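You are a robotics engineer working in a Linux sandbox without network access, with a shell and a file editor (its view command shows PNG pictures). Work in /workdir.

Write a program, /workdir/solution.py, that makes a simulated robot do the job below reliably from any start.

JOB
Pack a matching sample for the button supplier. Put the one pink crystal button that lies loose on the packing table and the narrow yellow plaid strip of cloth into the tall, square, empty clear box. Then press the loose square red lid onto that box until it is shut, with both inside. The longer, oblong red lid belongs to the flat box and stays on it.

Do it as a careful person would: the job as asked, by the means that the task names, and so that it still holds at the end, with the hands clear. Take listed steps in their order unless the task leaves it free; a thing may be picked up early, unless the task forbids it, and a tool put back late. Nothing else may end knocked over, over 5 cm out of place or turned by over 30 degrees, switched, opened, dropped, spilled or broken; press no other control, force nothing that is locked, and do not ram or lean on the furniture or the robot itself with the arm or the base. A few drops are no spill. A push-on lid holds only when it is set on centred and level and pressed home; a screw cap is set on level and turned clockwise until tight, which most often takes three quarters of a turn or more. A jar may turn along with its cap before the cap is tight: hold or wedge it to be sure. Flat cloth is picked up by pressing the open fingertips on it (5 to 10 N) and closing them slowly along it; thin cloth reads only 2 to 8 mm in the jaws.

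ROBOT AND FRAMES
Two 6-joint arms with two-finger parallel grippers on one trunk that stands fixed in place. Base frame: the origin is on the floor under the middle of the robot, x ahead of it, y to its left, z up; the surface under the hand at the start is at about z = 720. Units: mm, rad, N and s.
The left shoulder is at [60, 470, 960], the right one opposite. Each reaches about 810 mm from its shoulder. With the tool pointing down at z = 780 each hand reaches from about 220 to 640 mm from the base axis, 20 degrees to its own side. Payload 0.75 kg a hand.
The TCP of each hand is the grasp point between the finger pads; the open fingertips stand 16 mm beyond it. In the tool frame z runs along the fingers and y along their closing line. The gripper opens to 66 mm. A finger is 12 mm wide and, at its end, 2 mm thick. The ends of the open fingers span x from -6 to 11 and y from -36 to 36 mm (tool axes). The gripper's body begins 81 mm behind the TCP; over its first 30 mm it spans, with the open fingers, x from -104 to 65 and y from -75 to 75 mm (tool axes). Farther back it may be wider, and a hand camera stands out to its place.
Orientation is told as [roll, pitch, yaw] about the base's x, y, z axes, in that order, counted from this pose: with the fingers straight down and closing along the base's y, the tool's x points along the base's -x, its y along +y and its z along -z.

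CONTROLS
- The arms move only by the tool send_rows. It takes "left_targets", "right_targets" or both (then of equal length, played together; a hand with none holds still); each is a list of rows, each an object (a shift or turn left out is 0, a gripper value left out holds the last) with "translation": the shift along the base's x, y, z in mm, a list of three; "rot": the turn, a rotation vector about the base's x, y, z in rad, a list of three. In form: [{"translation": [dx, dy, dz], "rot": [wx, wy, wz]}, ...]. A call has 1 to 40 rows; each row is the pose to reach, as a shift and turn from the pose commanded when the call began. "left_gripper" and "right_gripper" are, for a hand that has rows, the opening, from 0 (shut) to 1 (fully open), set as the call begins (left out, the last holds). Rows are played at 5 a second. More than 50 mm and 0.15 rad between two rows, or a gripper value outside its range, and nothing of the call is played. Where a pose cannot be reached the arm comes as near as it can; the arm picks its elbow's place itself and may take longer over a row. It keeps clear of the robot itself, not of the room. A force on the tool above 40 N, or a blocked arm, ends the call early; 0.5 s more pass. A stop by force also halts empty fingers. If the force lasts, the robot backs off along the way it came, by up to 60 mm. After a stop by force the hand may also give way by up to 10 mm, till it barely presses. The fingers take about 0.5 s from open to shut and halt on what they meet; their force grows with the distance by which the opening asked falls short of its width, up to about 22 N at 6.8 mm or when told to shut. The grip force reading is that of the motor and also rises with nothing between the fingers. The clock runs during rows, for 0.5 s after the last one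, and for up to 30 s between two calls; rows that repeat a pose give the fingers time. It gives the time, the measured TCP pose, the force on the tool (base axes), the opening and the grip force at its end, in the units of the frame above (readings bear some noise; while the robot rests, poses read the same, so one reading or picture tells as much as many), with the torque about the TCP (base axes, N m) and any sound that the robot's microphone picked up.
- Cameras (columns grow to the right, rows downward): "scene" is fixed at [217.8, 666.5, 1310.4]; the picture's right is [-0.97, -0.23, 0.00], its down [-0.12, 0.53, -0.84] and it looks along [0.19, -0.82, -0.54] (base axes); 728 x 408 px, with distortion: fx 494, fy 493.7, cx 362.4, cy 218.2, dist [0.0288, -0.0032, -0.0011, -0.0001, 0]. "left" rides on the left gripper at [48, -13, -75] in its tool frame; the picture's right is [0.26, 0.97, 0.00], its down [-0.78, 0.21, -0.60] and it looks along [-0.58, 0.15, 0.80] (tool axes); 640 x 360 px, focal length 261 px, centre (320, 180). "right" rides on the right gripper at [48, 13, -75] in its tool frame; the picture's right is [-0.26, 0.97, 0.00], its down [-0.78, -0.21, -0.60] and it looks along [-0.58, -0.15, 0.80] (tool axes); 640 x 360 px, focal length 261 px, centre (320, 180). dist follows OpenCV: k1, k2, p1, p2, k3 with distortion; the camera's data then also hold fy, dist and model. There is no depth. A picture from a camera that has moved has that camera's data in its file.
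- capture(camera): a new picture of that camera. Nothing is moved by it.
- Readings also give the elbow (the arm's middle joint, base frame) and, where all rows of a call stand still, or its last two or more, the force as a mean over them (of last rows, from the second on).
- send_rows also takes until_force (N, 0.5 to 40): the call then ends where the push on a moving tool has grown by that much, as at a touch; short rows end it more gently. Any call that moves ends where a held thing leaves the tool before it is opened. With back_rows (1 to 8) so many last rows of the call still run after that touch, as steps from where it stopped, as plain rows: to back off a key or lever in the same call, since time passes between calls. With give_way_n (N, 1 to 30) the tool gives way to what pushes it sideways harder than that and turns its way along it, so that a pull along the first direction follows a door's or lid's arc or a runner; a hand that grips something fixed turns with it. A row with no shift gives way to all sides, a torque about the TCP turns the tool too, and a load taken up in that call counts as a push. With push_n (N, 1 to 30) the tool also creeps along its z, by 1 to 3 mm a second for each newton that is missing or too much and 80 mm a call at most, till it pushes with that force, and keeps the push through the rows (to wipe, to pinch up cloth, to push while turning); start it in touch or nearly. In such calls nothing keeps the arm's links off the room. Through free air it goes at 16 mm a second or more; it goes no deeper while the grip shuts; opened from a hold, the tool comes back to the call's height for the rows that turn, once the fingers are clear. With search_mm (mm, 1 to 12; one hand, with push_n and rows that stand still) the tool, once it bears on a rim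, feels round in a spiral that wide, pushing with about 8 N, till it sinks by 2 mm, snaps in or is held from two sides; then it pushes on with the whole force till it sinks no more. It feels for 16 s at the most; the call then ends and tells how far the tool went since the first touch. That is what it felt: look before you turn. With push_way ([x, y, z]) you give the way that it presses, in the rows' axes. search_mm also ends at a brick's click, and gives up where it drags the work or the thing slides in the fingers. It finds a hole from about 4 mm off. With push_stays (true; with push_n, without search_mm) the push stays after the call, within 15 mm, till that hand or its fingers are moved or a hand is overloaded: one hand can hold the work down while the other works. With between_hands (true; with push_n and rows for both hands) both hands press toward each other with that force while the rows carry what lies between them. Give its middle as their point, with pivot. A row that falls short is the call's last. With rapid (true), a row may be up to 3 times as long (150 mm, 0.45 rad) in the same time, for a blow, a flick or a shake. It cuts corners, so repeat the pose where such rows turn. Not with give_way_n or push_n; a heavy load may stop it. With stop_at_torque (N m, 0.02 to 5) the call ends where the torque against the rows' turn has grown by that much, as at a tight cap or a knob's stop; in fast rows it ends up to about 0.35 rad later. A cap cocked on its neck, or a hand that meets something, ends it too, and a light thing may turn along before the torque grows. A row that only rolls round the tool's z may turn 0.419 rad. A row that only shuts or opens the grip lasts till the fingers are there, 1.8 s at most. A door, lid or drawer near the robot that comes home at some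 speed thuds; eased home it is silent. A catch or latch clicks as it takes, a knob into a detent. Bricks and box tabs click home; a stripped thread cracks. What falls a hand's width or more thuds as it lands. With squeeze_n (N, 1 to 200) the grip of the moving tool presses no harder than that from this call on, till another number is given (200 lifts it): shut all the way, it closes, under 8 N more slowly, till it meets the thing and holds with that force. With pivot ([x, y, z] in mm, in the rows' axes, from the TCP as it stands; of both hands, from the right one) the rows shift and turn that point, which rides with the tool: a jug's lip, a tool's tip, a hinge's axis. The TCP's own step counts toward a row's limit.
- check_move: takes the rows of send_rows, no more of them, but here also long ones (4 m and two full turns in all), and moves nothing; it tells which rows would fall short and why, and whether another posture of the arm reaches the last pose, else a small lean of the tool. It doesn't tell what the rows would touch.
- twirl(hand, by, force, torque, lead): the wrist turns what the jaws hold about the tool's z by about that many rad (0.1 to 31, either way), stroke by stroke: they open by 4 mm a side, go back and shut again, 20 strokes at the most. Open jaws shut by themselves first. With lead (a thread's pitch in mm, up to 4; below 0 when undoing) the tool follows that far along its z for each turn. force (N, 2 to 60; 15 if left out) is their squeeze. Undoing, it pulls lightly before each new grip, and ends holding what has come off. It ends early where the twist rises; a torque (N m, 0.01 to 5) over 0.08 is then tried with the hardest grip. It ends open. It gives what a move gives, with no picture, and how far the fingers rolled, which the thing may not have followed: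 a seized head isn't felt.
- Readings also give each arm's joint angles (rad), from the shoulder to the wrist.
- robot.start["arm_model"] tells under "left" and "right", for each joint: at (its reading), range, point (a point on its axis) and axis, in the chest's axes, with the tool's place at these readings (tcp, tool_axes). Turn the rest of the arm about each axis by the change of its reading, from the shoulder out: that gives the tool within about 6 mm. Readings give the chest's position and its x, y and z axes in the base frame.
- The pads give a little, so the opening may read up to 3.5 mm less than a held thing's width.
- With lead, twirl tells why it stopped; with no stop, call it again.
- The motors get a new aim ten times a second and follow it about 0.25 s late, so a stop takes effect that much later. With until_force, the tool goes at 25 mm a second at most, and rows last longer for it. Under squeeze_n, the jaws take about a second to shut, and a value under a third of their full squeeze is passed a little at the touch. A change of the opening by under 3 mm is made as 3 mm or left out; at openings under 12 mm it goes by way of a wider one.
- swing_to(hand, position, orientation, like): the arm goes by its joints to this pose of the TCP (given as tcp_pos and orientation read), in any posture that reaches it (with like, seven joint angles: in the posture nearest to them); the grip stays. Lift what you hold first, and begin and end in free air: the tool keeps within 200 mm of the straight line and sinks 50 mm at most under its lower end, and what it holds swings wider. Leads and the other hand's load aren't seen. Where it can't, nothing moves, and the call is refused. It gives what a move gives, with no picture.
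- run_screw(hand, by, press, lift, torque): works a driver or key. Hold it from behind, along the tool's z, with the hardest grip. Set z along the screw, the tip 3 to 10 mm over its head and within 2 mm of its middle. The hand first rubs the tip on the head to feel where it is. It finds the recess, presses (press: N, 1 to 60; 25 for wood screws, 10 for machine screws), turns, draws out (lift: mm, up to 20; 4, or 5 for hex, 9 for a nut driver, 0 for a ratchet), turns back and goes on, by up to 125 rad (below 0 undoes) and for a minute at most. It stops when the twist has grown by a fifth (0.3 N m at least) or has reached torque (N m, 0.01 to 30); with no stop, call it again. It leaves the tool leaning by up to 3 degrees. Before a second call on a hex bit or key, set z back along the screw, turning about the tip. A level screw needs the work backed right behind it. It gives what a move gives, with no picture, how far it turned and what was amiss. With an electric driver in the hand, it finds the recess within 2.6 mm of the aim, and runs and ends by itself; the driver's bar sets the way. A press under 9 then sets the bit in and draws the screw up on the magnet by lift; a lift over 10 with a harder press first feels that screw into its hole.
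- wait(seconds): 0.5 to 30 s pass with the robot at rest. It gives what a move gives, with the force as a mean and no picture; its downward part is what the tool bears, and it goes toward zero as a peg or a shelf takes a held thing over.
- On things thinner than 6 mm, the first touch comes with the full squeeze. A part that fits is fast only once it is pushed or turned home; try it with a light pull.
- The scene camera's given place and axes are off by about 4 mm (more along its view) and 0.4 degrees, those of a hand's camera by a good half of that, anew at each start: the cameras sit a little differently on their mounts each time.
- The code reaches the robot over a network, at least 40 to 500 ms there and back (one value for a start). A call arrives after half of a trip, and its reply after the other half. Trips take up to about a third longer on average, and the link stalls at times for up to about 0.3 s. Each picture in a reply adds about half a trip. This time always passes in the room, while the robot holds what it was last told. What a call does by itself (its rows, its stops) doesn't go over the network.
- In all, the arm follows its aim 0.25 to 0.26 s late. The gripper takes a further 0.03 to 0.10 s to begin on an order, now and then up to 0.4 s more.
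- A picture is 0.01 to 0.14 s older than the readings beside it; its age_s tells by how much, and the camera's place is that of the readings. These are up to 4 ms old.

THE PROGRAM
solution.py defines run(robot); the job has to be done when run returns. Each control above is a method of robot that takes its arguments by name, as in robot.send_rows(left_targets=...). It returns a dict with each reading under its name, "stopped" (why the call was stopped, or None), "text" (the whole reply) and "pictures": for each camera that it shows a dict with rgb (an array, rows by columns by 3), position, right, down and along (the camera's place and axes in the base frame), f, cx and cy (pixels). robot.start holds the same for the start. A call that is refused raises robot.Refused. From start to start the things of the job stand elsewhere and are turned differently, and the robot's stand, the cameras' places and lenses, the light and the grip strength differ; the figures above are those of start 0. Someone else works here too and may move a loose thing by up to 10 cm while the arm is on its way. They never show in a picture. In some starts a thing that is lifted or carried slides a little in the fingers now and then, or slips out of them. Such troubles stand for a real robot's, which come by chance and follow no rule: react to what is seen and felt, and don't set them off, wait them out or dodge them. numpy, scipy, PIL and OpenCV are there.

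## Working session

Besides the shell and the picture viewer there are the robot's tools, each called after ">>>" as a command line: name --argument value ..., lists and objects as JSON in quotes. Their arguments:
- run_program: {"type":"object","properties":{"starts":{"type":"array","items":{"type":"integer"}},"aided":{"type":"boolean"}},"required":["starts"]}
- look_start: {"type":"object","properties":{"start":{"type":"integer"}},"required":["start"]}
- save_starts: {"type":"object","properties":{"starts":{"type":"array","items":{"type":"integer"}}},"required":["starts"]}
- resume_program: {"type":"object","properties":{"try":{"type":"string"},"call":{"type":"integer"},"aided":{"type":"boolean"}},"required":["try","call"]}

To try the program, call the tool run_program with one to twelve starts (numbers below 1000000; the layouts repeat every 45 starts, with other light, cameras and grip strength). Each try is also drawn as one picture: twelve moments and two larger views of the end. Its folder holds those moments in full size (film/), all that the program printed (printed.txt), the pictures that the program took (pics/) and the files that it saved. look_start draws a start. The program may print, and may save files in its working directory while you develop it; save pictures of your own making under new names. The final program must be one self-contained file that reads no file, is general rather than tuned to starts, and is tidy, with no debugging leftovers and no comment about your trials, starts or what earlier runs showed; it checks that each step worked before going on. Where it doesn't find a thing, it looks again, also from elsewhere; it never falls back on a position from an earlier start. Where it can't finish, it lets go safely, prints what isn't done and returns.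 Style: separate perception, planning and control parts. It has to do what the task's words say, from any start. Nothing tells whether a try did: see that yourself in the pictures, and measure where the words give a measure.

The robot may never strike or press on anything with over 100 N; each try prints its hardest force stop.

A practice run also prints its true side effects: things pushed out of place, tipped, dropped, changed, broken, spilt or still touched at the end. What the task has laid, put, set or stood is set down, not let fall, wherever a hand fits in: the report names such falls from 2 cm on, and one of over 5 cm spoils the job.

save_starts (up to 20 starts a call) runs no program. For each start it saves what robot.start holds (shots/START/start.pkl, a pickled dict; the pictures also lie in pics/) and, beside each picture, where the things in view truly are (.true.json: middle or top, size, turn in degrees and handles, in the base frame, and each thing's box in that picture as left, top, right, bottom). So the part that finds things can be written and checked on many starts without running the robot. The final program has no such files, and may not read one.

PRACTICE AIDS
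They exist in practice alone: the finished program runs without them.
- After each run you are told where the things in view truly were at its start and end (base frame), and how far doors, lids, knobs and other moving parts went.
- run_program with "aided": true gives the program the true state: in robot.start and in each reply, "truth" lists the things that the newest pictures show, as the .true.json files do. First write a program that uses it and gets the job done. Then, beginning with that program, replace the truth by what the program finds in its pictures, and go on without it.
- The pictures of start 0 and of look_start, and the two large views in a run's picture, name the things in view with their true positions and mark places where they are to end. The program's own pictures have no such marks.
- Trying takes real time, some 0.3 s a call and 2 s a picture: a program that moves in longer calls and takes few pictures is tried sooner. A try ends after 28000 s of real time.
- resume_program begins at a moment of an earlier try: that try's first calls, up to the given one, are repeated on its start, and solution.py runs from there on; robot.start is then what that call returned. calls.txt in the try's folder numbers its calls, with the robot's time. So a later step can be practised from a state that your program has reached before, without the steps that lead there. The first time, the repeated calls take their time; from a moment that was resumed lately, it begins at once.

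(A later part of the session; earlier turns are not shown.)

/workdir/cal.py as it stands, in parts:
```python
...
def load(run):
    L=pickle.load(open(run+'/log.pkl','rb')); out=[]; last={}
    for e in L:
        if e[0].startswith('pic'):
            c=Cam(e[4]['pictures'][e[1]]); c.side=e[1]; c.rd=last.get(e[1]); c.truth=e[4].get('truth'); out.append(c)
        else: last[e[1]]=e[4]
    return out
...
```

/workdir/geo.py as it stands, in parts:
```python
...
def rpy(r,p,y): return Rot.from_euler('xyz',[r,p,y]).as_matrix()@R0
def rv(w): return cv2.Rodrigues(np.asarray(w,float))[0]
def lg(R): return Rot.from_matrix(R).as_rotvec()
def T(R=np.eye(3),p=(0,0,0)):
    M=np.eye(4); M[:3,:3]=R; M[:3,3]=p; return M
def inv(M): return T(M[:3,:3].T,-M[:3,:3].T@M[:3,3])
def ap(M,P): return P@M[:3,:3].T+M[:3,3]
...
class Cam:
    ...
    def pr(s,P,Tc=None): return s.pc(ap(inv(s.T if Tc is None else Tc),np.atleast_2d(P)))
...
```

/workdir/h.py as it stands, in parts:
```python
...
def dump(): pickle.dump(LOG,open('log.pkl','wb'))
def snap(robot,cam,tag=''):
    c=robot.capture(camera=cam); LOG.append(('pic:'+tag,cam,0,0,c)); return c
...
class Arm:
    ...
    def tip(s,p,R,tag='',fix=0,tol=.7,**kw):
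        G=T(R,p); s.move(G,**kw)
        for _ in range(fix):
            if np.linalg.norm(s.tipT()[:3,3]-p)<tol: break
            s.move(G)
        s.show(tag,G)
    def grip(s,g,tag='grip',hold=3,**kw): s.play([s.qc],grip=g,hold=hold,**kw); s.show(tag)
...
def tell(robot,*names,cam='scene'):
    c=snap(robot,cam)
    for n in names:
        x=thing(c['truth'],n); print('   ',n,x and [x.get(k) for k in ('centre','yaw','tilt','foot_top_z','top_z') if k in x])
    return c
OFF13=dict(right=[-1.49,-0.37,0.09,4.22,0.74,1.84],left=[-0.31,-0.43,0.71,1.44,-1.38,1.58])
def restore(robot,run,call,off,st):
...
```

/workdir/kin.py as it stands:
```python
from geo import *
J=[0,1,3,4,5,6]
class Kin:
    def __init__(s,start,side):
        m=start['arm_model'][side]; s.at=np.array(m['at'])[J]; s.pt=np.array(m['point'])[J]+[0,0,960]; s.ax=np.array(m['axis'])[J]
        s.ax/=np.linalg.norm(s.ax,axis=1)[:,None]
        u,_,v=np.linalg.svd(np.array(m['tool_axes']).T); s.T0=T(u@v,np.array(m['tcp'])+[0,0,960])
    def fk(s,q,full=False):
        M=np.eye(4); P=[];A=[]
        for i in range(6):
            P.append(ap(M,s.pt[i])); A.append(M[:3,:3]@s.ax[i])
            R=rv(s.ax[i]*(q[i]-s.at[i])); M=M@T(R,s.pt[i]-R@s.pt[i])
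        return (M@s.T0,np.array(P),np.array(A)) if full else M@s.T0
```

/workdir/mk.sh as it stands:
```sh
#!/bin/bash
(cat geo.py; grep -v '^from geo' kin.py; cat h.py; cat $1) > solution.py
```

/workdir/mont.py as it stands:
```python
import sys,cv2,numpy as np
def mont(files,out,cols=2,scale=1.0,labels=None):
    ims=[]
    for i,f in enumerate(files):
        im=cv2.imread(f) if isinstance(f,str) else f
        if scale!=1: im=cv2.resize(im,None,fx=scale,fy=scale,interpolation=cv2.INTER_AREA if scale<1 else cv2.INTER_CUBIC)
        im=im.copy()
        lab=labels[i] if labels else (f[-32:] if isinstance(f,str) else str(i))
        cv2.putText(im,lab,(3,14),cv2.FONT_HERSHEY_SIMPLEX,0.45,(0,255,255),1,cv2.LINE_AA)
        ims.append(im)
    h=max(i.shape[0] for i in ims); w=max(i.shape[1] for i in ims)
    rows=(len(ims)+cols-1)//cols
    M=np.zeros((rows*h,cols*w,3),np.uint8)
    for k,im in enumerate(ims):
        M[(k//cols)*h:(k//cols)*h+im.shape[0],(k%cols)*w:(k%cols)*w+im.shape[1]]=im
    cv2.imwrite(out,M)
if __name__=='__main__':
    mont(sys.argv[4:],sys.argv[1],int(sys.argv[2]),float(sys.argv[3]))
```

>>> run_program --starts '[13]' --aided true

```text
start 13: the program ran to its end; ended at 45 s after 50 calls; force stops 0; side effects: none; picture: runs/016_start13/film.png
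truly, at the start (base frame, mm): crystal button middle [287.0, 88.0, 723.0], turned -108.0 degrees; tall lidded box middle [440.0, 90.0, 766.0], turned 15.0 degrees; plaid strip middle [426.0, 247.0, 721.0], its own corners [[383.0, 273.0, 721.0], [416.0, 204.0, 724.0], [451.0, 218.0, 721.0], [445.0, 254.0, 721.0]], 100% lying open; lid middle [397.0, -130.0, 791.0], turned -90.0 degrees; lid middle [440.0, -120.0, 779.0], turned 0.0 degrees; flat button box middle [440.0, -120.0, 750.0], turned 0.0 degrees; square tub middle [590.0, -280.0, 754.0], turned -90.0 degrees
truly, at the end (base frame, mm): crystal button middle [443.0, 93.0, 727.0], turned -108.0 degrees; tall lidded box middle [440.0, 90.0, 766.0], turned 15.0 degrees; plaid strip middle [426.0, 247.0, 721.0], its own corners [[383.0, 273.0, 721.0], [416.0, 204.0, 724.0], [451.0, 218.0, 721.0], [445.0, 254.0, 721.0]], 100% lying open; lilac crystal button middle [552.0, 237.0, 723.0], turned -6.0 degrees; lilac crystal button middle [567.0, 247.0, 723.0], turned -76.0 degrees; lilac crystal button middle [566.0, 230.0, 723.0], turned 5.0 degrees; lilac crystal button middle [564.0, 212.0, 723.0], turned 26.0 degrees; lilac crystal button middle [581.0, 251.0, 723.0], turned -36.0 degrees; lilac crystal button middle [578.0, 218.0, 723.0], turned 86.0 degrees; small zip bag middle [584.0, 237.0, 724.0], its own corners [[532.0, 246.0, 725.0], [556.0, 192.0, 725.0], [637.0, 228.0, 722.0], [612.0, 282.0, 721.0]], 100% lying open; lilac crystal button middle [586.0, 237.0, 723.0], turned -86.0 degrees; lilac crystal button middle [595.0, 225.0, 723.0], turned -28.0 degrees; lilac crystal button middle [484.0, 424.0, 729.0], turned 42.0 degrees; lilac crystal button middle [498.0, 426.0, 732.0], turned -13.0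 degrees; lilac crystal button middle [475.0, 434.0, 728.0], turned 84.0 degrees; lilac crystal button middle [489.0, 437.0, 729.0], turned -66.0 degrees
724.0, 'own_corners': [[383.0, 273.0, 721.0], [416.0, 204.0, 724.0], [451.0, 218.0, 721.0], [445.0, 254.0, 721.0]], 'lies_open': 1.0}
215 145 0 left hand would fall short: row 2 (row 2: the arm would meet the robot's body; short by 25.0 mm and 0.0 rad; no clear posture reaches the last pose from here; it does with the tool turned by [0.0, 0.262, 0.0] rad about the base axes)
215 145 1.57 left hand would fall short: row 2 (row 2: the arm would meet the robot's body; short by 104.0 mm and 0.0 rad; no clear posture reaches the last pose from here; it does with the tool turned by [0.0, 0.524, 0.0] rad about the base axes)
215 145 -1.57 left hand would fall short: row 2 (row 2: the arm would meet the robot's body; short by 107.0 mm and 0.0 rad; no clear posture reaches the last pose from here; it does with the tool turned by [0.0, 0.524, 0.0] rad about the base axes)
197 226 0 left hand would fall short: row 2 (row 2: the arm would meet the robot's body; short by 55.0 mm and 0.0 rad; no clear posture reaches the last pose from here; it does with the tool turned by [0.0, 0.524, 0.0] rad about the base axes)
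197 226 1.57 left hand would fall short: row 2 (row 2: the arm would meet the robot's body; short by 110.0 mm and 0.0 rad; no clear posture reaches the last pose from here)
197 226 -1.57 left hand would fall short: row 2 (row 2: the arm would meet the robot's body; short by 109.0 mm and 0.0 rad; no clear posture reaches the last pose from here)
180 100 0 left hand would fall short: row 2 (row 2: the arm would meet the robot's body; short by 112.0 mm and 0.0 rad; no clear posture reaches the last pose from here)
180 100 1.57 left hand would fall short: row 2 (row 2: the arm would meet the robot's body; short by 110.0 mm and 0.0 rad; no clear posture reaches the last pose from here)
180 100 -1.57 left hand would fall short: row 2 (row 2: the arm would meet the robot's body; short by 109.0 mm and 0.0 rad; no clear posture reaches the last pose from here)
160 100 0 left hand would fall short: row 2 (row 2: the arm would meet the robot's body; short by 112.0 mm and 0.0 rad; no clear posture reaches the last pose from here)
160 100 1.57 left hand would fall short: row 2 (row 2: the arm would meet the robot's body; short by 110.0 mm and 0.0 rad; no clear posture reaches the last pose from here)
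160 100 -1.57 left hand would fall short: row 2 (row 2: the arm would meet the robot's body; short by 109.0 mm and 0.0 rad; no clear posture reaches the last pose from here)
```

```bash
cd /workdir && grep -v 'left hand would' runs/016_start13/printed.txt | cut -c1-250; ls runs/016_start13/pics | grep png; python3 mont.py v/a.png 3 0.66 runs/016_start13/pics/*left.png
```

```text
    [('cryst', [287.0, 88.0, 723.0]), ('tall ', [440.0, 90.0, 766.0]), ('plaid', [426.0, 247.0, 721.0])]
b750 l t=9.8 tip=[286.9  88.2 748.9] e=[-0.1  0.2 -1.1] r=[-0.   0.   0.1] F=[-7.7, 12.2, 3.3] op=36.0 ff=0.1 
    [('cryst', [287.0, 88.0, 723.0]), ('tall ', [440.0, 90.0, 766.0]), ('plaid', [426.0, 247.0, 721.0])]
b728 l t=13.7 tip=[288.   85.6 731.4] e=[ 1.  -2.4  3.4] r=[-0.1 -0.1  0.4] F=[-1.1, 2.6, -9.0] op=36.0 ff=0.1 
    [('cryst', [287.0, 88.0, 723.0]), ('tall ', [440.0, 90.0, 766.0]), ('plaid', [426.0, 247.0, 721.0])]
b718 l t=15.8 tip=[286.   88.9 719.9] e=[-1.   0.9  1.9] r=[-0.  -0.  -0.4] F=[1.9, -4.4, 13.1] op=35.3 ff=0.1 
    [('cryst', [287.0, 88.0, 723.0]), ('tall ', [440.0, 90.0, 766.0]), ('plaid', [426.0, 247.0, 721.0])]
grip l t=18.0 tip=[286.   88.9 719.9]  F=[1.1, -0.2, 10.2] op=12.3 ff=24.9 
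    [('cryst', [287.0, 90.0, 723.0]), ('tall ', [440.0, 90.0, 766.0]), ('plaid', [426.0, 247.0, 721.0])]
up l t=20.2 tip=[287.2  88.2 750. ] e=[0.2 0.2 0. ] r=[-0.1 -0.3 -0.4] F=[0.2, 0.6, -9.1] op=12.3 ff=24.8 
    [('cryst', [288.0, 90.0, 753.0]), ('tall ', [440.0, 90.0, 766.0]), ('plaid', [426.0, 247.0, 721.0])]
over l t=25.8 tip=[440.   89.9 850.7] e=[ 0.  -0.1  0.7] r=[ 0.1  0.1 -0.1] F=[0.2, 0.8, -8.2] op=12.3 ff=24.8 
    [('cryst', [441.0, 92.0, 854.0]), ('tall ', [440.0, 90.0, 766.0]), ('plaid', [426.0, 247.0, 721.0])]
760 l t=29.4 tip=[441.1  91.9 759.4] e=[ 1.1  1.9 -0.6] r=[0.1 0.2 0.2] F=[-14.7, 14.3, 2.3] op=12.3 ff=24.9 
    [('cryst', [442.0, 93.0, 763.0]), ('tall ', [440.0, 90.0, 766.0]), ('plaid', [426.0, 247.0, 721.0])]
740 l t=31.3 tip=[438.4  89.3 738.6] e=[-1.6 -0.7 -1.4] r=[ 0.   0.1 -0.3] F=[0.2, 0.2, 5.5] op=12.3 ff=24.8 
    [('cryst', [439.0, 91.0, 741.0]), ('tall ', [440.0, 90.0, 766.0]), ('plaid', [426.0, 247.0, 721.0])]
732 l t=32.7 tip=[442.4  89.1 733.7] e=[ 2.4 -0.9  1.7] r=[-0.5 -0.5  0.2] F=[-5.5, 4.7, 5.6] op=12.3 ff=24.7 
    [('cryst', [443.0, 91.0, 737.0]), ('tall ', [440.0, 90.0, 766.0]), ('plaid', [426.0, 247.0, 721.0])]
grip l t=34.5 tip=[443.8  89.5 734.2]  F=[-5.6, 5.6, 4.1] op=26.3 ff=0.0 
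    [('cryst', [443.0, 93.0, 727.0]), ('tall ', [440.0, 90.0, 766.0]), ('plaid', [426.0, 247.0, 721.0])]
    [('cryst', [443.0, 93.0, 727.0]), ('tall ', [440.0, 90.0, 766.0]), ('plaid', [426.0, 247.0, 721.0])]
    [('cryst', [443.0, 93.0, 727.0]), ('tall ', [440.0, 90.0, 766.0]), ('plaid', [426.0, 247.0, 721.0])]
    [('cryst', [443.0, 93.0, 727.0]), ('tall ', [440.0, 90.0, 766.0]), ('plaid', [426.0, 247.0, 721.0])]
{'name': 'plaid strip', 'centre': [426.0, 247.0, 721.0], 'corners': [[451.0, 218.0, 721.0], [433.0, 273.0, 721.0], [383.0, 273.0, 721.0], [416.0, 204.0, 724.0]], 'top_z': 724.0, 'own_corners': [[383.0, 273.0, 721.0], [416.0, 204.0, 724.0], [451.0, 21
000_left.png
000_right.png
000_scene.png
005_left.png
008_left.png
013_left.png
015_left.png
018_left.png
020_left.png
025_left.png
028_left.png
031_left.png
033_left.png
035_left.png
038_left.png
041_left.png
045_left.png
```

View /workdir/v/a.png

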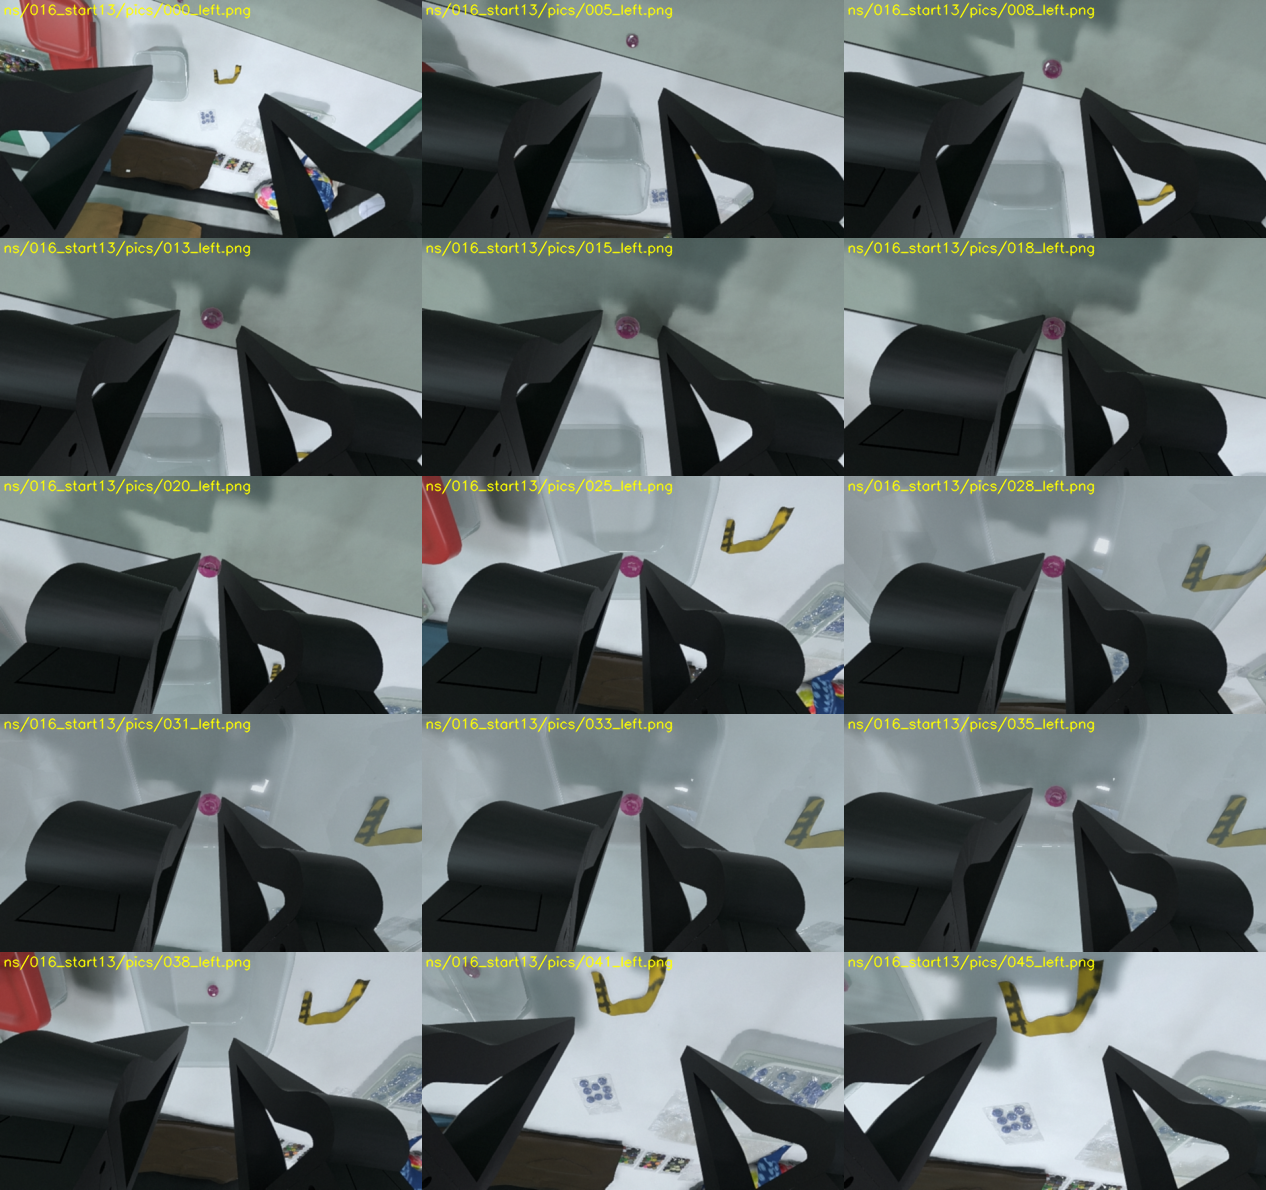

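```bash
cd /workdir && cat > t1.py <<'EOF'
from kin import *
exec(open('h.py').read())
st=pickle.load(open('shots/13/start.pkl','rb')); log=pickle.load(open('runs/016_start13/log.pkl','rb'))
K=Kin(st,'left'); last=None; out=[]
for i,e in enumerate(log):
    if e[0]=='': last=e[4]
    elif i+1 in (38,41):
        c=Cam(e[4]['pictures']['left']); q=np.array(last['left_joint angles'])[J]
        Tc=K.fk(q+np.radians(OFF13['left']))@inv(K.fk(q))@c.T
        xs,ys=np.meshgrid(np.arange(370,490,.25),np.arange(190,310,.25),indexing='ij')
        uv=c.pr(np.c_[xs.ravel(),ys.ravel(),np.full(xs.size,721.)],Tc).reshape(*xs.shape,2).astype(np.float32)
        im=cv2.remap(c.rgb,uv[...,0],uv[...,1],cv2.INTER_CUBIC)[...,::-1].copy()
        for k in range(0,480,40): im[k,::4]=(255,0,0); im[::4,k]=(255,0,0)
        out.append(im)
cv2.imwrite('v/a.png',np.hstack(out))
EOF
python3 t1.py
```

```text
(no output)
```

View /workdir/v/a.png

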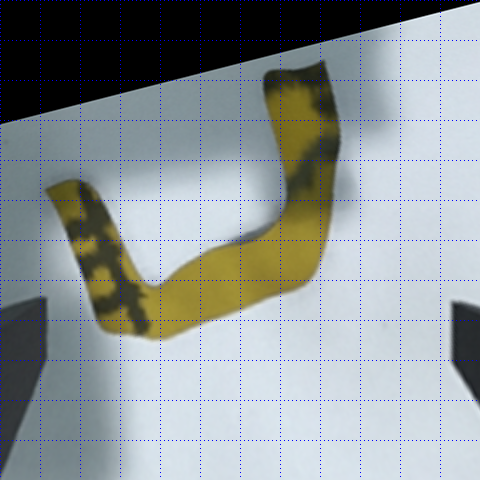

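```bash
cd /workdir && cat > e10.py <<'EOF'
def run(robot):
    st=pickle.load(open('/workdir/shots/13/start.pkl','rb'))
    L,R=restore(robot,'016_start13',41,OFF13,st)
    B='tall lidded box'; Z=lambda a:rv([0,0,np.radians(a)]); BT='crystal button'
    def bt():
        c=snap(robot,'left'); print('   ',[(x['name'][:5],x['centre'],x.get('own_corners','')) for x in c['truth'] if x['name'] in (BT,B,'plaid strip') and x['centre'][1]<400])
    try:
        Q=rpy(0,0,.4); x,y=440.6,246.3
        L.tip([x,y,760],Q,'',grip=.45,fix=1)
        L.tip([x,y,732],Q,'732',fix=1,step=6); bt()
        L.tip([x,y,715],Q,'715',step=3,free=False); bt()
        for g in (.33,.21,0): L.grip(g,hold=2); 
        L.grip(0,hold=3); bt()
        L.tip([x,y,750],Q,'up',step=6); bt()
        L.tip([x,y,800],Q,'up',step=10); bt()
        L.tip([x,y,890],Q,'',step=20); bt()
        Q=rpy(0,0,.26)
        L.tip([440,90,890],Q,'over',step=20,fix=1); bt()
        L.tip([440,90,790],Q,'790',step=12,fix=1); bt()
        L.tip([440,90,742],Q,'742',step=8); bt()
        L.grip(.55); bt()
        L.tip([440,90,800],Q,'',step=10); bt()
        L.tip([440,90,870],Q,'',step=15); bt()
        C=L.K.fk(L.qc); r=robot.check_move(left_targets=[dict(translation=[0,0,10])]); print(r)
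        r=robot.check_move(left_targets=[dict(translation=[0,0,10]),dict(translation=[-250,0,-150])]); print(r)
    finally: dump()
EOF
./mk.sh e10.py
```

```text
(no output)
```

>>> resume_program --try "016_start13" --call 41 --aided true

```text
start 13: the program ran to its end; ended at 81 s after 34 calls; force stops 0; side effects: none; picture: runs/017_start13/film.png
truly, at the start (base frame, mm): crystal button middle [287.0, 88.0, 723.0], turned -108.0 degrees; tall lidded box middle [440.0, 90.0, 766.0], turned 15.0 degrees; plaid strip middle [426.0, 247.0, 721.0], its own corners [[383.0, 273.0, 721.0], [416.0, 204.0, 724.0], [451.0, 218.0, 721.0], [445.0, 254.0, 721.0]], 100% lying open; lid middle [397.0, -130.0, 791.0], turned -90.0 degrees; lid middle [440.0, -120.0, 779.0], turned 0.0 degrees; flat button box middle [440.0, -120.0, 750.0], turned 0.0 degrees; square tub middle [590.0, -280.0, 754.0], turned -90.0 degrees
truly, at the end (base frame, mm): tall lidded box middle [440.0, 90.0, 766.0], turned 15.0 degrees; plaid strip middle [428.0, 96.0, 732.0], its own corners [[409.0, 83.0, 725.0], [398.0, 85.0, 733.0], [434.0, 78.0, 725.0], [451.0, 101.0, 737.0]], 91% lying open; lilac crystal button middle [564.0, 212.0, 723.0], turned 26.0 degrees; lid middle [440.0, -120.0, 779.0], turned 0.0 degrees; lilac crystal button middle [552.0, 237.0, 723.0], turned -6.0 degrees; lid middle [397.0, -130.0, 791.0], turned -90.0 degrees; lilac crystal button middle [578.0, 218.0, 723.0], turned 86.0 degrees; lilac crystal button middle [566.0, 230.0, 723.0], turned 5.0 degrees; flat button box middle [440.0, -120.0, 750.0], turned 0.0 degrees; lilac crystal button middle [567.0, 247.0, 723.0], turned -76.0 degrees; small zip bag middle [584.0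, 237.0, 724.0], its own corners [[532.0, 246.0, 725.0], [556.0, 192.0, 725.0], [637.0, 228.0, 722.0], [612.0, 282.0, 721.0]], 100% lying open; lilac crystal button middle [595.0, 225.0, 723.0], turned -28.0 degrees; lilac crystal button middle [586.0, 237.0, 723.0], turned -86.0 degrees; lilac crystal button middle [581.0, 251.0, 723.0], turned -36.0 degrees; narrow zip bag middle [581.0, 375.0, 722.0], its own corners [[541.0, 405.0, 721.0], [537.0, 351.0, 722.0], [617.0, 345.0, 723.0], [621.0, 400.0, 721.0]], 100% lying open; lilac crystal button middle [484.0, 424.0, 729.0], turned 42.0 degrees
28.0, 96.0, 732.0], 'corners': [[451.0, 101.0, 737.0], [441.0, 116.0, 730.0], [398.0, 85.0, 733.0], [434.0, 78.0, 725.0]], 'top_z': 745.0, 'own_corners': [[409.0, 83.0, 725.0], [398.0, 85.0, 733.0], [434.0, 78.0, 725.0], [451.0, 101.0, 737.0]], 'lies_open': 0.91}, {'name': 'lilac crystal button', 'centre': [564.0, 212.0, 723.0], 'size': [14.0, 14.0, 5.0], 'yaw': 26.0, 'tilt': 2, 'foot_top_z': [720.0, 726.0]}, {'name': 'lid', 'centre': [440.0, -120.0, 779.0], 'size': [170.0, 98.0, 17.0], 'yaw': 0.0, 'tilt': 0, 'foot_top_z': [771.0, 788.0]}, {'name': 'lilac crystal button', 'centre': [552.0, 237.0, 723.0], 'size': [14.0, 14.0, 5.0], 'yaw': -6.0, 'tilt': 2, 'foot_top_z': [720.0, 726.0]}, {'name': 'lid', 'centre': [397.0, -130.0, 791.0], 'size': [125.0, 125.0, 17.0], 'yaw': -90.0, 'tilt': 7, 'foot_top_z': [774.0, 808.0]}, {'name': 'lilac crystal button', 'centre': [578.0, 218.0, 723.0], 'size': [14.0, 14.0, 5.0], 'yaw': 86.0, 'tilt': 0, 'foot_top_z': [720.0, 726.0]}, {'name': 'lilac crystal button', 'centre': [566.0, 230.0, 723.0], 'size': [14.0, 14.0, 5.0], 'yaw': 5.0, 'tilt': 0, 'foot_top_z': [720.0, 726.0]}, {'name': 'flat button box', 'centre': [440.0, -120.0, 750.0], 'size':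 [162.0, 90.0, 61.0], 'yaw': 0.0, 'tilt': 0, 'foot_top_z': [720.0, 781.0]}, {'name': 'lilac crystal button', 'centre': [567.0, 247.0, 723.0], 'size': [14.0, 14.0, 5.0], 'yaw': -76.0, 'tilt': 0, 'foot_top_z': [720.0, 726.0]}, {'name': 'small zip bag', 'centre': [584.0, 237.0, 724.0], 'corners': [[637.0, 228.0, 722.0], [612.0, 282.0, 721.0], [532.0, 246.0, 725.0], [556.0, 192.0, 725.0]], 'top_z': 731.0, 'own_corners': [[532.0, 246.0, 725.0], [556.0, 192.0, 725.0], [637.0, 228.0, 722.0], [612.0, 282.0, 721.0]], 'lies_open': 1.0}, {'name': 'lilac crystal button', 'centre': [595.0, 225.0, 723.0], 'size': [14.0, 14.0, 5.0], 'yaw': -28.0, 'tilt': 1, 'foot_top_z': [720.0, 726.0]}, {'name': 'lilac crystal button', 'centre': [586.0, 237.0, 723.0], 'size': [14.0, 14.0, 5.0], 'yaw': -86.0, 'tilt': 0, 'foot_top_z': [720.0, 726.0]}, {'name': 'lilac crystal button', 'centre': [581.0, 251.0, 723.0], 'size': [14.0, 14.0, 5.0], 'yaw': -36.0, 'tilt': 0, 'foot_top_z': [720.0, 726.0]}, {'name': 'narrow zip bag', 'centre': [581.0, 375.0, 722.0], 'corners': [[621.0, 400.0, 721.0], [541.0, 405.0, 721.0], [537.0, 351.0, 722.0], [617.0, 345.0, 723.0]], 'top_z': 724.0, 'own_corners': [[541.0, 405.0, 721.0], [537.0, 351.0, 722.0], [617.0, 345.0, 723.0], [621.0, 400.0, 721.0]], 'lies_open': 1.0}], 'pictures': {}}
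```

```bash
cd /workdir && cut -c1-420 runs/017_start13/printed.txt; python3 mont.py v/a.png 3 0.6 $(ls runs/017_start13/pics/*left.png | tail -12)
```

```text
732 l t=49.5 tip=[439.8 246.5 733. ] e=[-0.8  0.2  1. ] r=[-0.1  0.  -0.2] F=[12.8, -7.0, -8.4] op=30.0 ff=0.0 
    [('cryst', [443.0, 93.0, 727.0], ''), ('tall ', [440.0, 90.0, 766.0], ''), ('plaid', [426.0, 247.0, 721.0], [[383.0, 273.0, 721.0], [416.0, 204.0, 724.0], [451.0, 218.0, 721.0], [445.0, 254.0, 721.0]])]
715 l t=52.2 tip=[443.  244.1 720.6] e=[ 2.4 -2.2  5.6] r=[-0.4 -0.6  0.1] F=[-7.0, 5.3, 15.2] op=29.6 ff=0.6 
    [('cryst', [443.0, 93.0, 727.0], ''), ('tall ', [440.0, 90.0, 766.0], ''), ('plaid', [431.0, 244.0, 721.0], [[388.0, 272.0, 721.0], [420.0, 201.0, 724.0], [456.0, 215.0, 721.0], [450.0, 252.0, 721.0]])]
grip l t=53.9 tip=[444.2 243.5 721. ]  F=[-8.9, 4.5, 15.6] op=20.0 ff=0.5 
grip l t=55.3 tip=[444.5 243.2 721.3]  F=[-5.4, 3.3, 14.6] op=12.7 ff=1.2 
grip l t=56.9 tip=[444.5 243.3 720.4]  F=[-3.9, 2.0, 14.6] op=1.6 ff=25.0 
grip l t=58.4 tip=[444.5 243.3 720.4]  F=[-3.9, 1.9, 14.8] op=1.6 ff=24.7 
    [('cryst', [443.0, 93.0, 727.0], ''), ('tall ', [440.0, 90.0, 766.0], ''), ('plaid', [433.0, 245.0, 721.0], [[398.0, 267.0, 721.0], [418.0, 212.0, 724.0], [452.0, 229.0, 721.0], [453.0, 250.0, 724.0]])]
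up l t=60.4 tip=[440.6 245.5 750.7] e=[-0.  -0.8  0.7] r=[-0.  -0.1 -0.3] F=[10.0, -6.4, -8.0] op=1.6 ff=25.0 
    [('cryst', [443.0, 93.0, 727.0], ''), ('tall ', [440.0, 90.0, 766.0], ''), ('plaid', [429.0, 251.0, 739.0], [[403.0, 269.0, 721.0], [403.0, 238.0, 728.0], [440.0, 243.0, 732.0], [449.0, 252.0, 754.0]])]
up l t=62.5 tip=[440.  246.2 799.2] e=[-0.6 -0.1 -0.8] r=[0.1 0.  0.4] F=[-0.5, 0.6, -8.7] op=1.6 ff=25.0 
    [('cryst', [443.0, 93.0, 727.0], ''), ('tall ', [440.0, 90.0, 766.0], ''), ('plaid', [432.0, 247.0, 786.0], [[418.0, 243.0, 752.0], [403.0, 237.0, 777.0], [441.0, 243.0, 781.0], [449.0, 253.0, 803.0]])]
    [('cryst', [443.0, 93.0, 727.0], ''), ('tall ', [440.0, 90.0, 766.0], ''), ('plaid', [435.0, 246.0, 878.0], [[422.0, 240.0, 844.0], [406.0, 237.0, 870.0], [443.0, 242.0, 874.0], [452.0, 251.0, 896.0]])]
over l t=68.2 tip=[439.   91.  890.5] e=[-1.   1.   0.5] r=[-0.1  0.   0.2] F=[3.0, -3.7, -5.7] op=1.6 ff=24.9 
    [('cryst', [443.0, 93.0, 727.0], ''), ('tall ', [440.0, 90.0, 766.0], ''), ('plaid', [431.0, 92.0, 877.0], [[418.0, 88.0, 843.0], [401.0, 87.0, 868.0], [439.0, 88.0, 873.0], [448.0, 96.0, 894.0]])]
790 l t=72.0 tip=[440.   89.4 790.3] e=[ 0.  -0.6  0.3] r=[-0.1  0.1  0.2] F=[17.6, -16.6, -5.0] op=1.6 ff=25.2 
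    [('cryst', [443.0, 93.0, 727.0], ''), ('tall ', [440.0, 90.0, 766.0], ''), ('plaid', [432.0, 91.0, 776.0], [[418.0, 89.0, 742.0], [402.0, 85.0, 768.0], [440.0, 86.0, 772.0], [449.0, 95.0, 793.0]])]
742 l t=74.5 tip=[439.9  90.5 742.1] e=[-0.1  0.5  0.1] r=[-0.2 -0.2  0.1] F=[3.4, -1.8, 4.1] op=1.6 ff=24.7 
    [('cryst', [443.0, 93.0, 727.0], ''), ('tall ', [440.0, 90.0, 766.0], ''), ('plaid', [429.0, 95.0, 734.0], [[410.0, 84.0, 724.0], [400.0, 88.0, 729.0], [438.0, 85.0, 724.0], [449.0, 96.0, 745.0]])]
grip l t=76.3 tip=[439.2  91.1 740.3]  F=[2.5, -3.2, 3.9] op=36.7 ff=0.1 
    [('cryst', [443.0, 93.0, 727.0], ''), ('tall ', [440.0, 90.0, 766.0], ''), ('plaid', [428.0, 96.0, 732.0], [[409.0, 83.0, 725.0], [398.0, 85.0, 733.0], [434.0, 78.0, 725.0], [451.0, 101.0, 737.0]])]
    [('cryst', [443.0, 93.0, 727.0], ''), ('tall ', [440.0, 90.0, 766.0], ''), ('plaid', [428.0, 96.0, 732.0], [[409.0, 83.0, 725.0], [398.0, 85.0, 733.0], [434.0, 78.0, 725.0], [451.0, 101.0, 737.0]])]
    [('cryst', [443.0, 93.0, 727.0], ''), ('tall ', [440.0, 90.0, 766.0], ''), ('plaid', [428.0, 96.0, 732.0], [[409.0, 83.0, 725.0], [398.0, 85.0, 733.0], [434.0, 78.0, 725.0], [451.0, 101.0, 737.0]])]
{'stopped': None, 'text': 'every row is in reach', 'every row is in reach': '', 'truth': [{'name': 'crystal button', 'centre': [443.0, 93.0, 727.0], 'size': [14.0, 14.0, 5.0], 'yaw': -108.0, 'tilt': 0, 'foot_top_z': [724.0, 729.0]}, {'name': 'tall lidded box', 'centre': [440.0, 90.0, 766.0], 'size': [117.0, 117.0, 93.0], 'yaw': 15.0, 'tilt': 0, 'foot_top_z': [720.0, 813.0]}, {'name': 'plaid strip', 'centre': [428.0, 
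{'stopped': None, 'text': "left hand would fall short: row 2 (row 2: the arm would meet the robot's body; short by 23.0 mm and 0.0 rad; no clear posture reaches the last pose from here; it does with the tool turned by [-0.105, 0.506, 0.0] rad about the base axes)", 'left hand would fall short': "row 2 (row 2: the arm would meet the robot's body; short by 23.0 mm and 0.0 rad; no clear posture reaches the last pose fro
```

View /workdir/v/a.png

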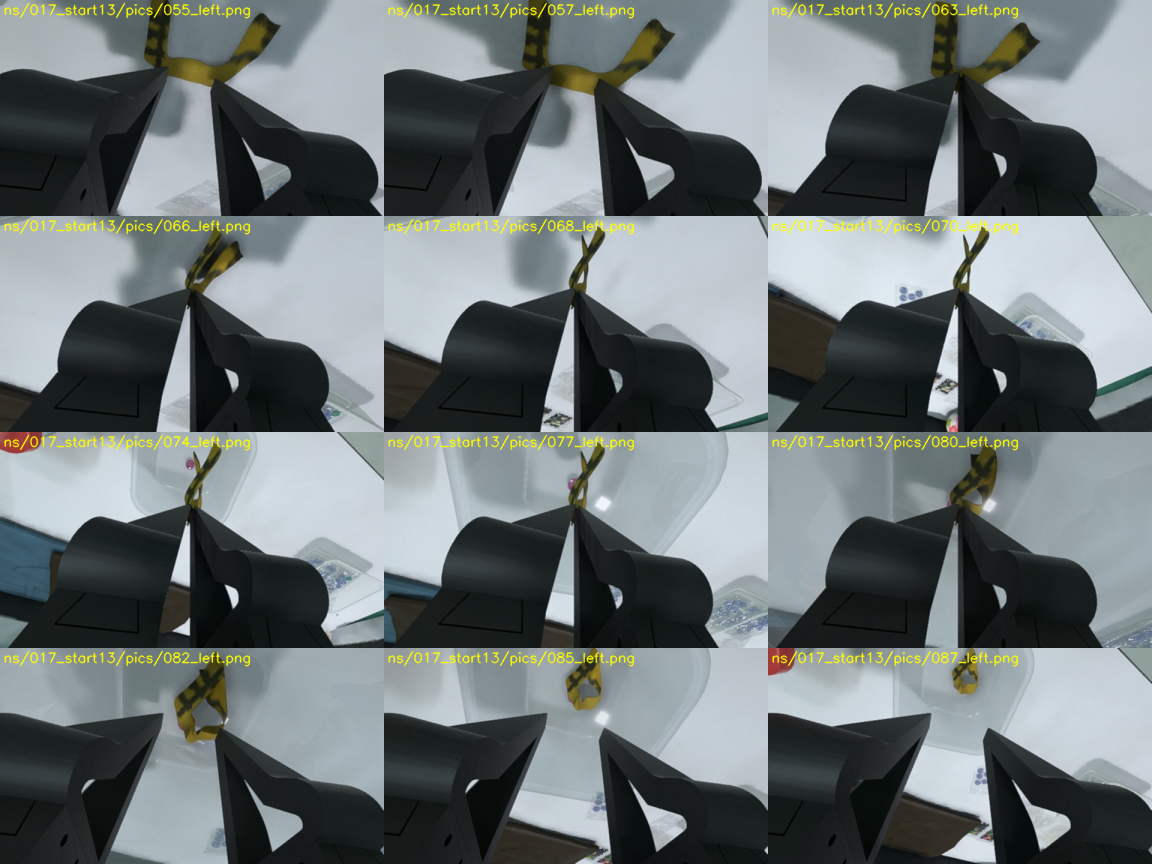

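```bash
cd /workdir
wc -l runs/015_start13/calls.txt; cat > e11.py <<'EOF'
def run(robot):
    st=pickle.load(open('/workdir/shots/13/start.pkl','rb'))
    L,R=restore(robot,'015_start13',75,OFF13,st)
    B='tall lidded box'; go=lambda A,G,tag,**k:A.tip(G[:3,3],G[:3,:3],tag,**k); Z=lambda a:rv([0,0,np.radians(a)])
    try:
        box=T(Z(14.5),[335,22,720]); g=lambda z:T(rpy(0,0,0)@rv([0,np.radians(-35),0]),[0,55,z])
        go(L,box@g(150),'',grip=.5,fix=1); go(L,box@g(110),'in',step=10,fix=1); go(L,box@g(96.5),'down',step=3,free=False)
        L.grip(0,hold=5); tell(robot,B,'lid')
        go(L,box@g(100),'',step=5); tell(robot,B)
        box=T(Z(25),[450,40,720])
        go(L,box@g(100),'mid',step=12); tell(robot,B)
        box=T(Z(5),[575,10,720])
        go(L,box@g(100),'far',step=12); tell(robot,B)
        L.grip(.3); tell(robot,B); go(L,box@g(150),'',step=10); L.tip([280,400,1000],rpy(0,0,0),grip=1); tell(robot,B,'lid')
        C=L.K.fk(L.qc)
        def ok(G):
            H=G.copy(); H[:3,3]=[330,G[1,3],950]; M=G.copy(); M[:3,3]-=G[:3,2]*80
            rows=[dict(translation=(X[:3,3]-C[:3,3]).tolist(),rot=lg(X[:3,:3]@C[:3,:3].T).tolist()) for X in (H,M,G)]
            return 'every' in robot.check_move(left_targets=rows)['text']
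        for y,z,yaw,lean in ((150,720,0,0),(150,720,0,.3),(150,720,0,.5),(150,720,0,.7),(150,720,0,-.3),(150,720,1.57,0),(150,720,-1.57,0),(150,720,-.8,0),(150,720,.8,0),(150,720,2.6,0),(150,760,0,0),(150,800,0,0),(150,840,0,0),(150,880,0,0),(330,720,0,0),(30,720,0,0),(150,800,0,-.6),(150,800,1.57,0)):
            a,b=120,360
            for _ in range(6):
                x=(a+b)/2
                if ok(T(rv([0,lean,0])@rpy(0,0,yaw),[x,y,z])@T(p=-TIP)): b=x
                else: a=x
            print(y,z,yaw,lean,b)
    finally: dump()
EOF
./mk.sh e11.py
```

```text
75 runs/015_start13/calls.txt
```

>>> resume_program --try "015_start13" --call 75 --aided true

```text
start 13: the program ran to its end; ended at 145 s after 126 calls; force stops 0; side effects: lidded tub was pushed out of place; picture: runs/018_start13/film.png
truly, at the start (base frame, mm): crystal button middle [287.0, 88.0, 723.0], turned -108.0 degrees; tall lidded box middle [440.0, 90.0, 766.0], turned 15.0 degrees; plaid strip middle [426.0, 247.0, 721.0], its own corners [[383.0, 273.0, 721.0], [416.0, 204.0, 724.0], [451.0, 218.0, 721.0], [445.0, 254.0, 721.0]], 100% lying open; lid middle [397.0, -130.0, 791.0], turned -90.0 degrees; lid middle [440.0, -120.0, 779.0], turned 0.0 degrees; flat button box middle [440.0, -120.0, 750.0], turned 0.0 degrees; square tub middle [590.0, -280.0, 754.0], turned -90.0 degrees
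truly, at the end (base frame, mm): crystal button middle [287.0, 88.0, 723.0], turned -108.0 degrees; tall lidded box middle [574.0, 12.0, 766.0], turned 5.0 degrees; plaid strip middle [426.0, 247.0, 721.0], its own corners [[383.0, 273.0, 721.0], [416.0, 204.0, 724.0], [451.0, 218.0, 721.0], [445.0, 254.0, 721.0]], 100% lying open; lilac crystal button middle [475.0, 434.0, 728.0], turned 84.0 degrees; lilac crystal button middle [474.0, 449.0, 728.0], turned 55.0 degrees; lilac crystal button middle [484.0, 424.0, 729.0], turned 42.0 degrees; lilac crystal button middle [489.0, 437.0, 729.0], turned -66.0 degrees; crystal button middle [473.0, 484.0, 727.0], turned -24.0 degrees; lilac crystal button middle [488.0, 450.0, 730.0], turned 84.0 degrees; lilac crystal button middle [498.0, 426.0, 732.0], turned -13.0 degrees; narrow zip bag of seven lilac buttons middle [504.0, 438.0, 735.0], its own corners [[457.0, 461.0, 730.0], [460.0, 409.0, 729.0], [553.0, 414.0, 738.0], [549.0, 467.0, 739.0]], 100% lying open; crystal button middle [474.0, 499.0, 727.0], turned -37.0 degrees; lilac crystal button middle [501.0, 445.0, 732.0], turned -43.0 degrees; lilac crystal button middle [501.0, 480.0, 733.0], turned -53.0 degrees; crystal button middle [491.0, 484.0, 727.0], turned 5.0 degrees; lilac crystal button middle [507.0, 432.0, 727.0], turned -59.0 degrees
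in l t=110.8 tip=[320.8  73.9 830. ] e=[-0.4 -1.3  0. ] r=[ 0.   0.3 -0.2] F=[-0.2, 0.1, -8.0] op=32.8 ff=0.1 
down l t=112.6 tip=[322.6  76.3 817.8] e=[1.4 1.1 1.3] r=[ 0.  -0.2 -0.1] F=[-1.3, -2.3, 8.9] op=32.6 ff=0.0 
grip l t=114.7 tip=[323.9  76.5 818.2]  F=[-0.3, -3.7, 8.6] op=10.8 ff=25.5 
    tall lidded box [[336.0, 22.0, 767.0], 14.0, 0, [720.0, 813.0]]
    lid [[336.0, 22.0, 812.0], 14.0, 0, [803.0, 821.0]]
    tall lidded box [[335.0, 23.0, 766.0], 14.0, 0, [720.0, 813.0]]
mid l t=118.8 tip=[426.2  90.5 819.7] e=[-0.6  0.6 -0.3] r=[ 0.   0.2 -0.1] F=[-10.1, 15.6, 2.8] op=10.8 ff=25.0 
    tall lidded box [[448.0, 41.0, 767.0], 24.0, 1, [720.0, 814.0]]
far l t=122.4 tip=[569.1  67.5 819.1] e=[-1.1  2.8 -0.9] r=[-0.3  0.4  0.2] F=[-17.0, 15.3, 5.4] op=10.8 ff=25.0 
    tall lidded box [[573.0, 13.0, 766.0], 5.0, 0, [720.0, 813.0]]
grip l t=124.2 tip=[569.6  67.8 818.1]  F=[-13.9, 13.5, 4.2] op=19.8 ff=0.0 
    tall lidded box [[574.0, 12.0, 766.0], 5.0, 0, [720.0, 813.0]]
    tall lidded box [[574.0, 12.0, 766.0], 5.0, 0, [720.0, 813.0]]
    lid None
150 720 0 0 240.0
150 720 0 0.3 206.25
150 720 0 0.5 183.75
150 720 0 0.7 165.0
150 720 0 -0.3 277.5
150 720 1.57 0 255.0
150 720 -1.57 0 251.25
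150 720 -0.8 0 240.0
150 720 0.8 0 243.75
150 720 2.6 0 360
150 760 0 0 202.5
150 800 0 0 191.25
150 840 0 0 123.75
150 880 0 0 123.75
330 720 0 0 240.0
30 720 0 0 243.75
150 800 0 -0.6 213.75
150 800 1.57 0 225.0
```

```bash
cd /workdir
cat > e12.py <<'EOF'
def run(robot):
    L=Arm(robot,'left',OFF13['left'],robot.start); R=Arm(robot,'right',OFF13['right'],robot.start)
    try:
        R.tip([330,-130,990],rv([np.radians(65),0,0])@rpy(0,0,np.radians(90)),'r',grip=1)
        for yaw in (0,-90,90):
            L.tip([330,180,930],rpy(0,0,np.radians(yaw)),'l',grip=.5); snap(robot,'right')
    finally: dump()
EOF
./mk.sh e12.py
cat > t2.py <<'EOF'
from kin import *
import sys
exec(open('h.py').read())
st=pickle.load(open('shots/13/start.pkl','rb')); log=pickle.load(open(f'runs/{sys.argv[1]}/log.pkl','rb'))
K=Kin(st,'left'); KR=Kin(st,'right'); last=None; out=[]
for i,e in enumerate(log):
    if e[0]=='': last=e[4]
    else:
        c=Cam(e[4]['pictures']['right']); q=np.array(last['right_joint angles'])[J]
        Tc=KR.fk(q+np.radians(OFF13['right']))@inv(KR.fk(q))@c.T
        M=K.fk(np.array(last['left_joint angles'])[J]+np.radians(OFF13['left']))
        zs,us=np.meshgrid(np.arange(-150,30,.4),np.arange(-120,120,.4),indexing='ij'); P=np.zeros((zs.size,3)); P[:,2]=zs.ravel(); P[:,0 if not out else 1]=us.ravel()
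        uv=c.pr(ap(M,P),Tc).reshape(*zs.shape,2).astype(np.float32)
        im=cv2.remap(c.rgb,uv[...,0],uv[...,1],cv2.INTER_CUBIC)[...,::-1].copy(); im=(255*(im/255.)**.6).astype(np.uint8)
        for k in range(25,450,50): im[k,::4]=(0,0,255)
        for k in range(0,600,50): im[::4,k]=(0,0,255) if k!=300 else (0,255,0)
        out.append(im)
cv2.imwrite('v/a.png',np.hstack(out[:2]))
EOF
```

```text
(no output)
```

>>> run_program --starts '[13]'

```text
start 13: the program ran to its end; ended at 15 s after 7 calls; force stops 0; side effects: none; picture: runs/019_start13/film.png
truly, at the start (base frame, mm): crystal button middle [287.0, 88.0, 723.0], turned -108.0 degrees; tall lidded box middle [440.0, 90.0, 766.0], turned 15.0 degrees; plaid strip middle [426.0, 247.0, 721.0], its own corners [[383.0, 273.0, 721.0], [416.0, 204.0, 724.0], [451.0, 218.0, 721.0], [445.0, 254.0, 721.0]], 100% lying open; lid middle [397.0, -130.0, 791.0], turned -90.0 degrees; lid middle [440.0, -120.0, 779.0], turned 0.0 degrees; flat button box middle [440.0, -120.0, 750.0], turned 0.0 degrees; square tub middle [590.0, -280.0, 754.0], turned -90.0 degrees
truly, at the end (base frame, mm): crystal button middle [287.0, 88.0, 723.0], turned -108.0 degrees; tall lidded box middle [440.0, 90.0, 766.0], turned 15.0 degrees; plaid strip middle [426.0, 247.0, 721.0], its own corners [[383.0, 273.0, 721.0], [416.0, 204.0, 724.0], [451.0, 218.0, 721.0], [445.0, 254.0, 721.0]], 100% lying open; lid middle [397.0, -130.0, 791.0], turned -90.0 degrees; lid middle [440.0, -120.0, 779.0], turned 0.0 degrees; flat button box middle [440.0, -120.0, 750.0], turned 0.0 degrees; lilac crystal button middle [552.0, 237.0, 723.0], turned -6.0 degrees; lilac crystal button middle [564.0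, 212.0, 723.0], turned 26.0 degrees; lilac crystal button middle [566.0, 230.0, 723.0], turned 5.0 degrees; lilac crystal button middle [567.0, 247.0, 723.0], turned -76.0 degrees; lilac crystal button middle [578.0, 218.0, 723.0], turned 86.0 degrees; small zip bag middle [584.0, 237.0, 724.0], its own corners [[532.0, 246.0, 725.0], [556.0, 192.0, 725.0], [637.0, 228.0, 722.0], [612.0, 282.0, 721.0]], 100% lying open; lilac crystal button middle [581.0, 251.0, 723.0], turned -36.0 degrees; lilac crystal button middle [586.0, 237.0, 723.0], turned -86.0 degrees; lilac crystal button middle [595.0, 225.0, 723.0], turned -28.0 degrees; lilac crystal button middle [484.0, 424.0, 729.0], turned 42.0 degrees
r r t=4.2 tip=[ 328.5 -130.5  986.7] e=[-1.5 -0.5 -3.3] r=[-0.3  1.9  0.8] F=[-12.4, -5.4, 1.6] op=66.0 ff=0.1 
l l t=6.3 tip=[328.2 181.8 924.1] e=[-1.8  1.8 -5.9] r=[0.4 0.4 0.2] F=[0.8, -0.9, 8.0] op=33.0 ff=0.0 
l l t=10.1 tip=[329.3 181.  937.5] e=[-0.7  1.   7.5] r=[-0.5  0.8 -0.5] F=[-0.4, 1.8, -6.4] op=33.0 ff=0.0 
l l t=15.2 tip=[333.4 179.4 931.7] e=[ 3.4 -0.6  1.7] r=[ 1.6 -1.6 47.9] F=[8.6, -9.9, 2.8] op=33.0 ff=0.0  left hand out of reach, approached as far as the arm can: row 21 (row 21: joint 6 at its end (1 is at the shoulder); short by 2.0 mm and 0.14 rad)
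```

```bash
cd /workdir && python3 t2.py 019_start13
```

```text
(no output)
```

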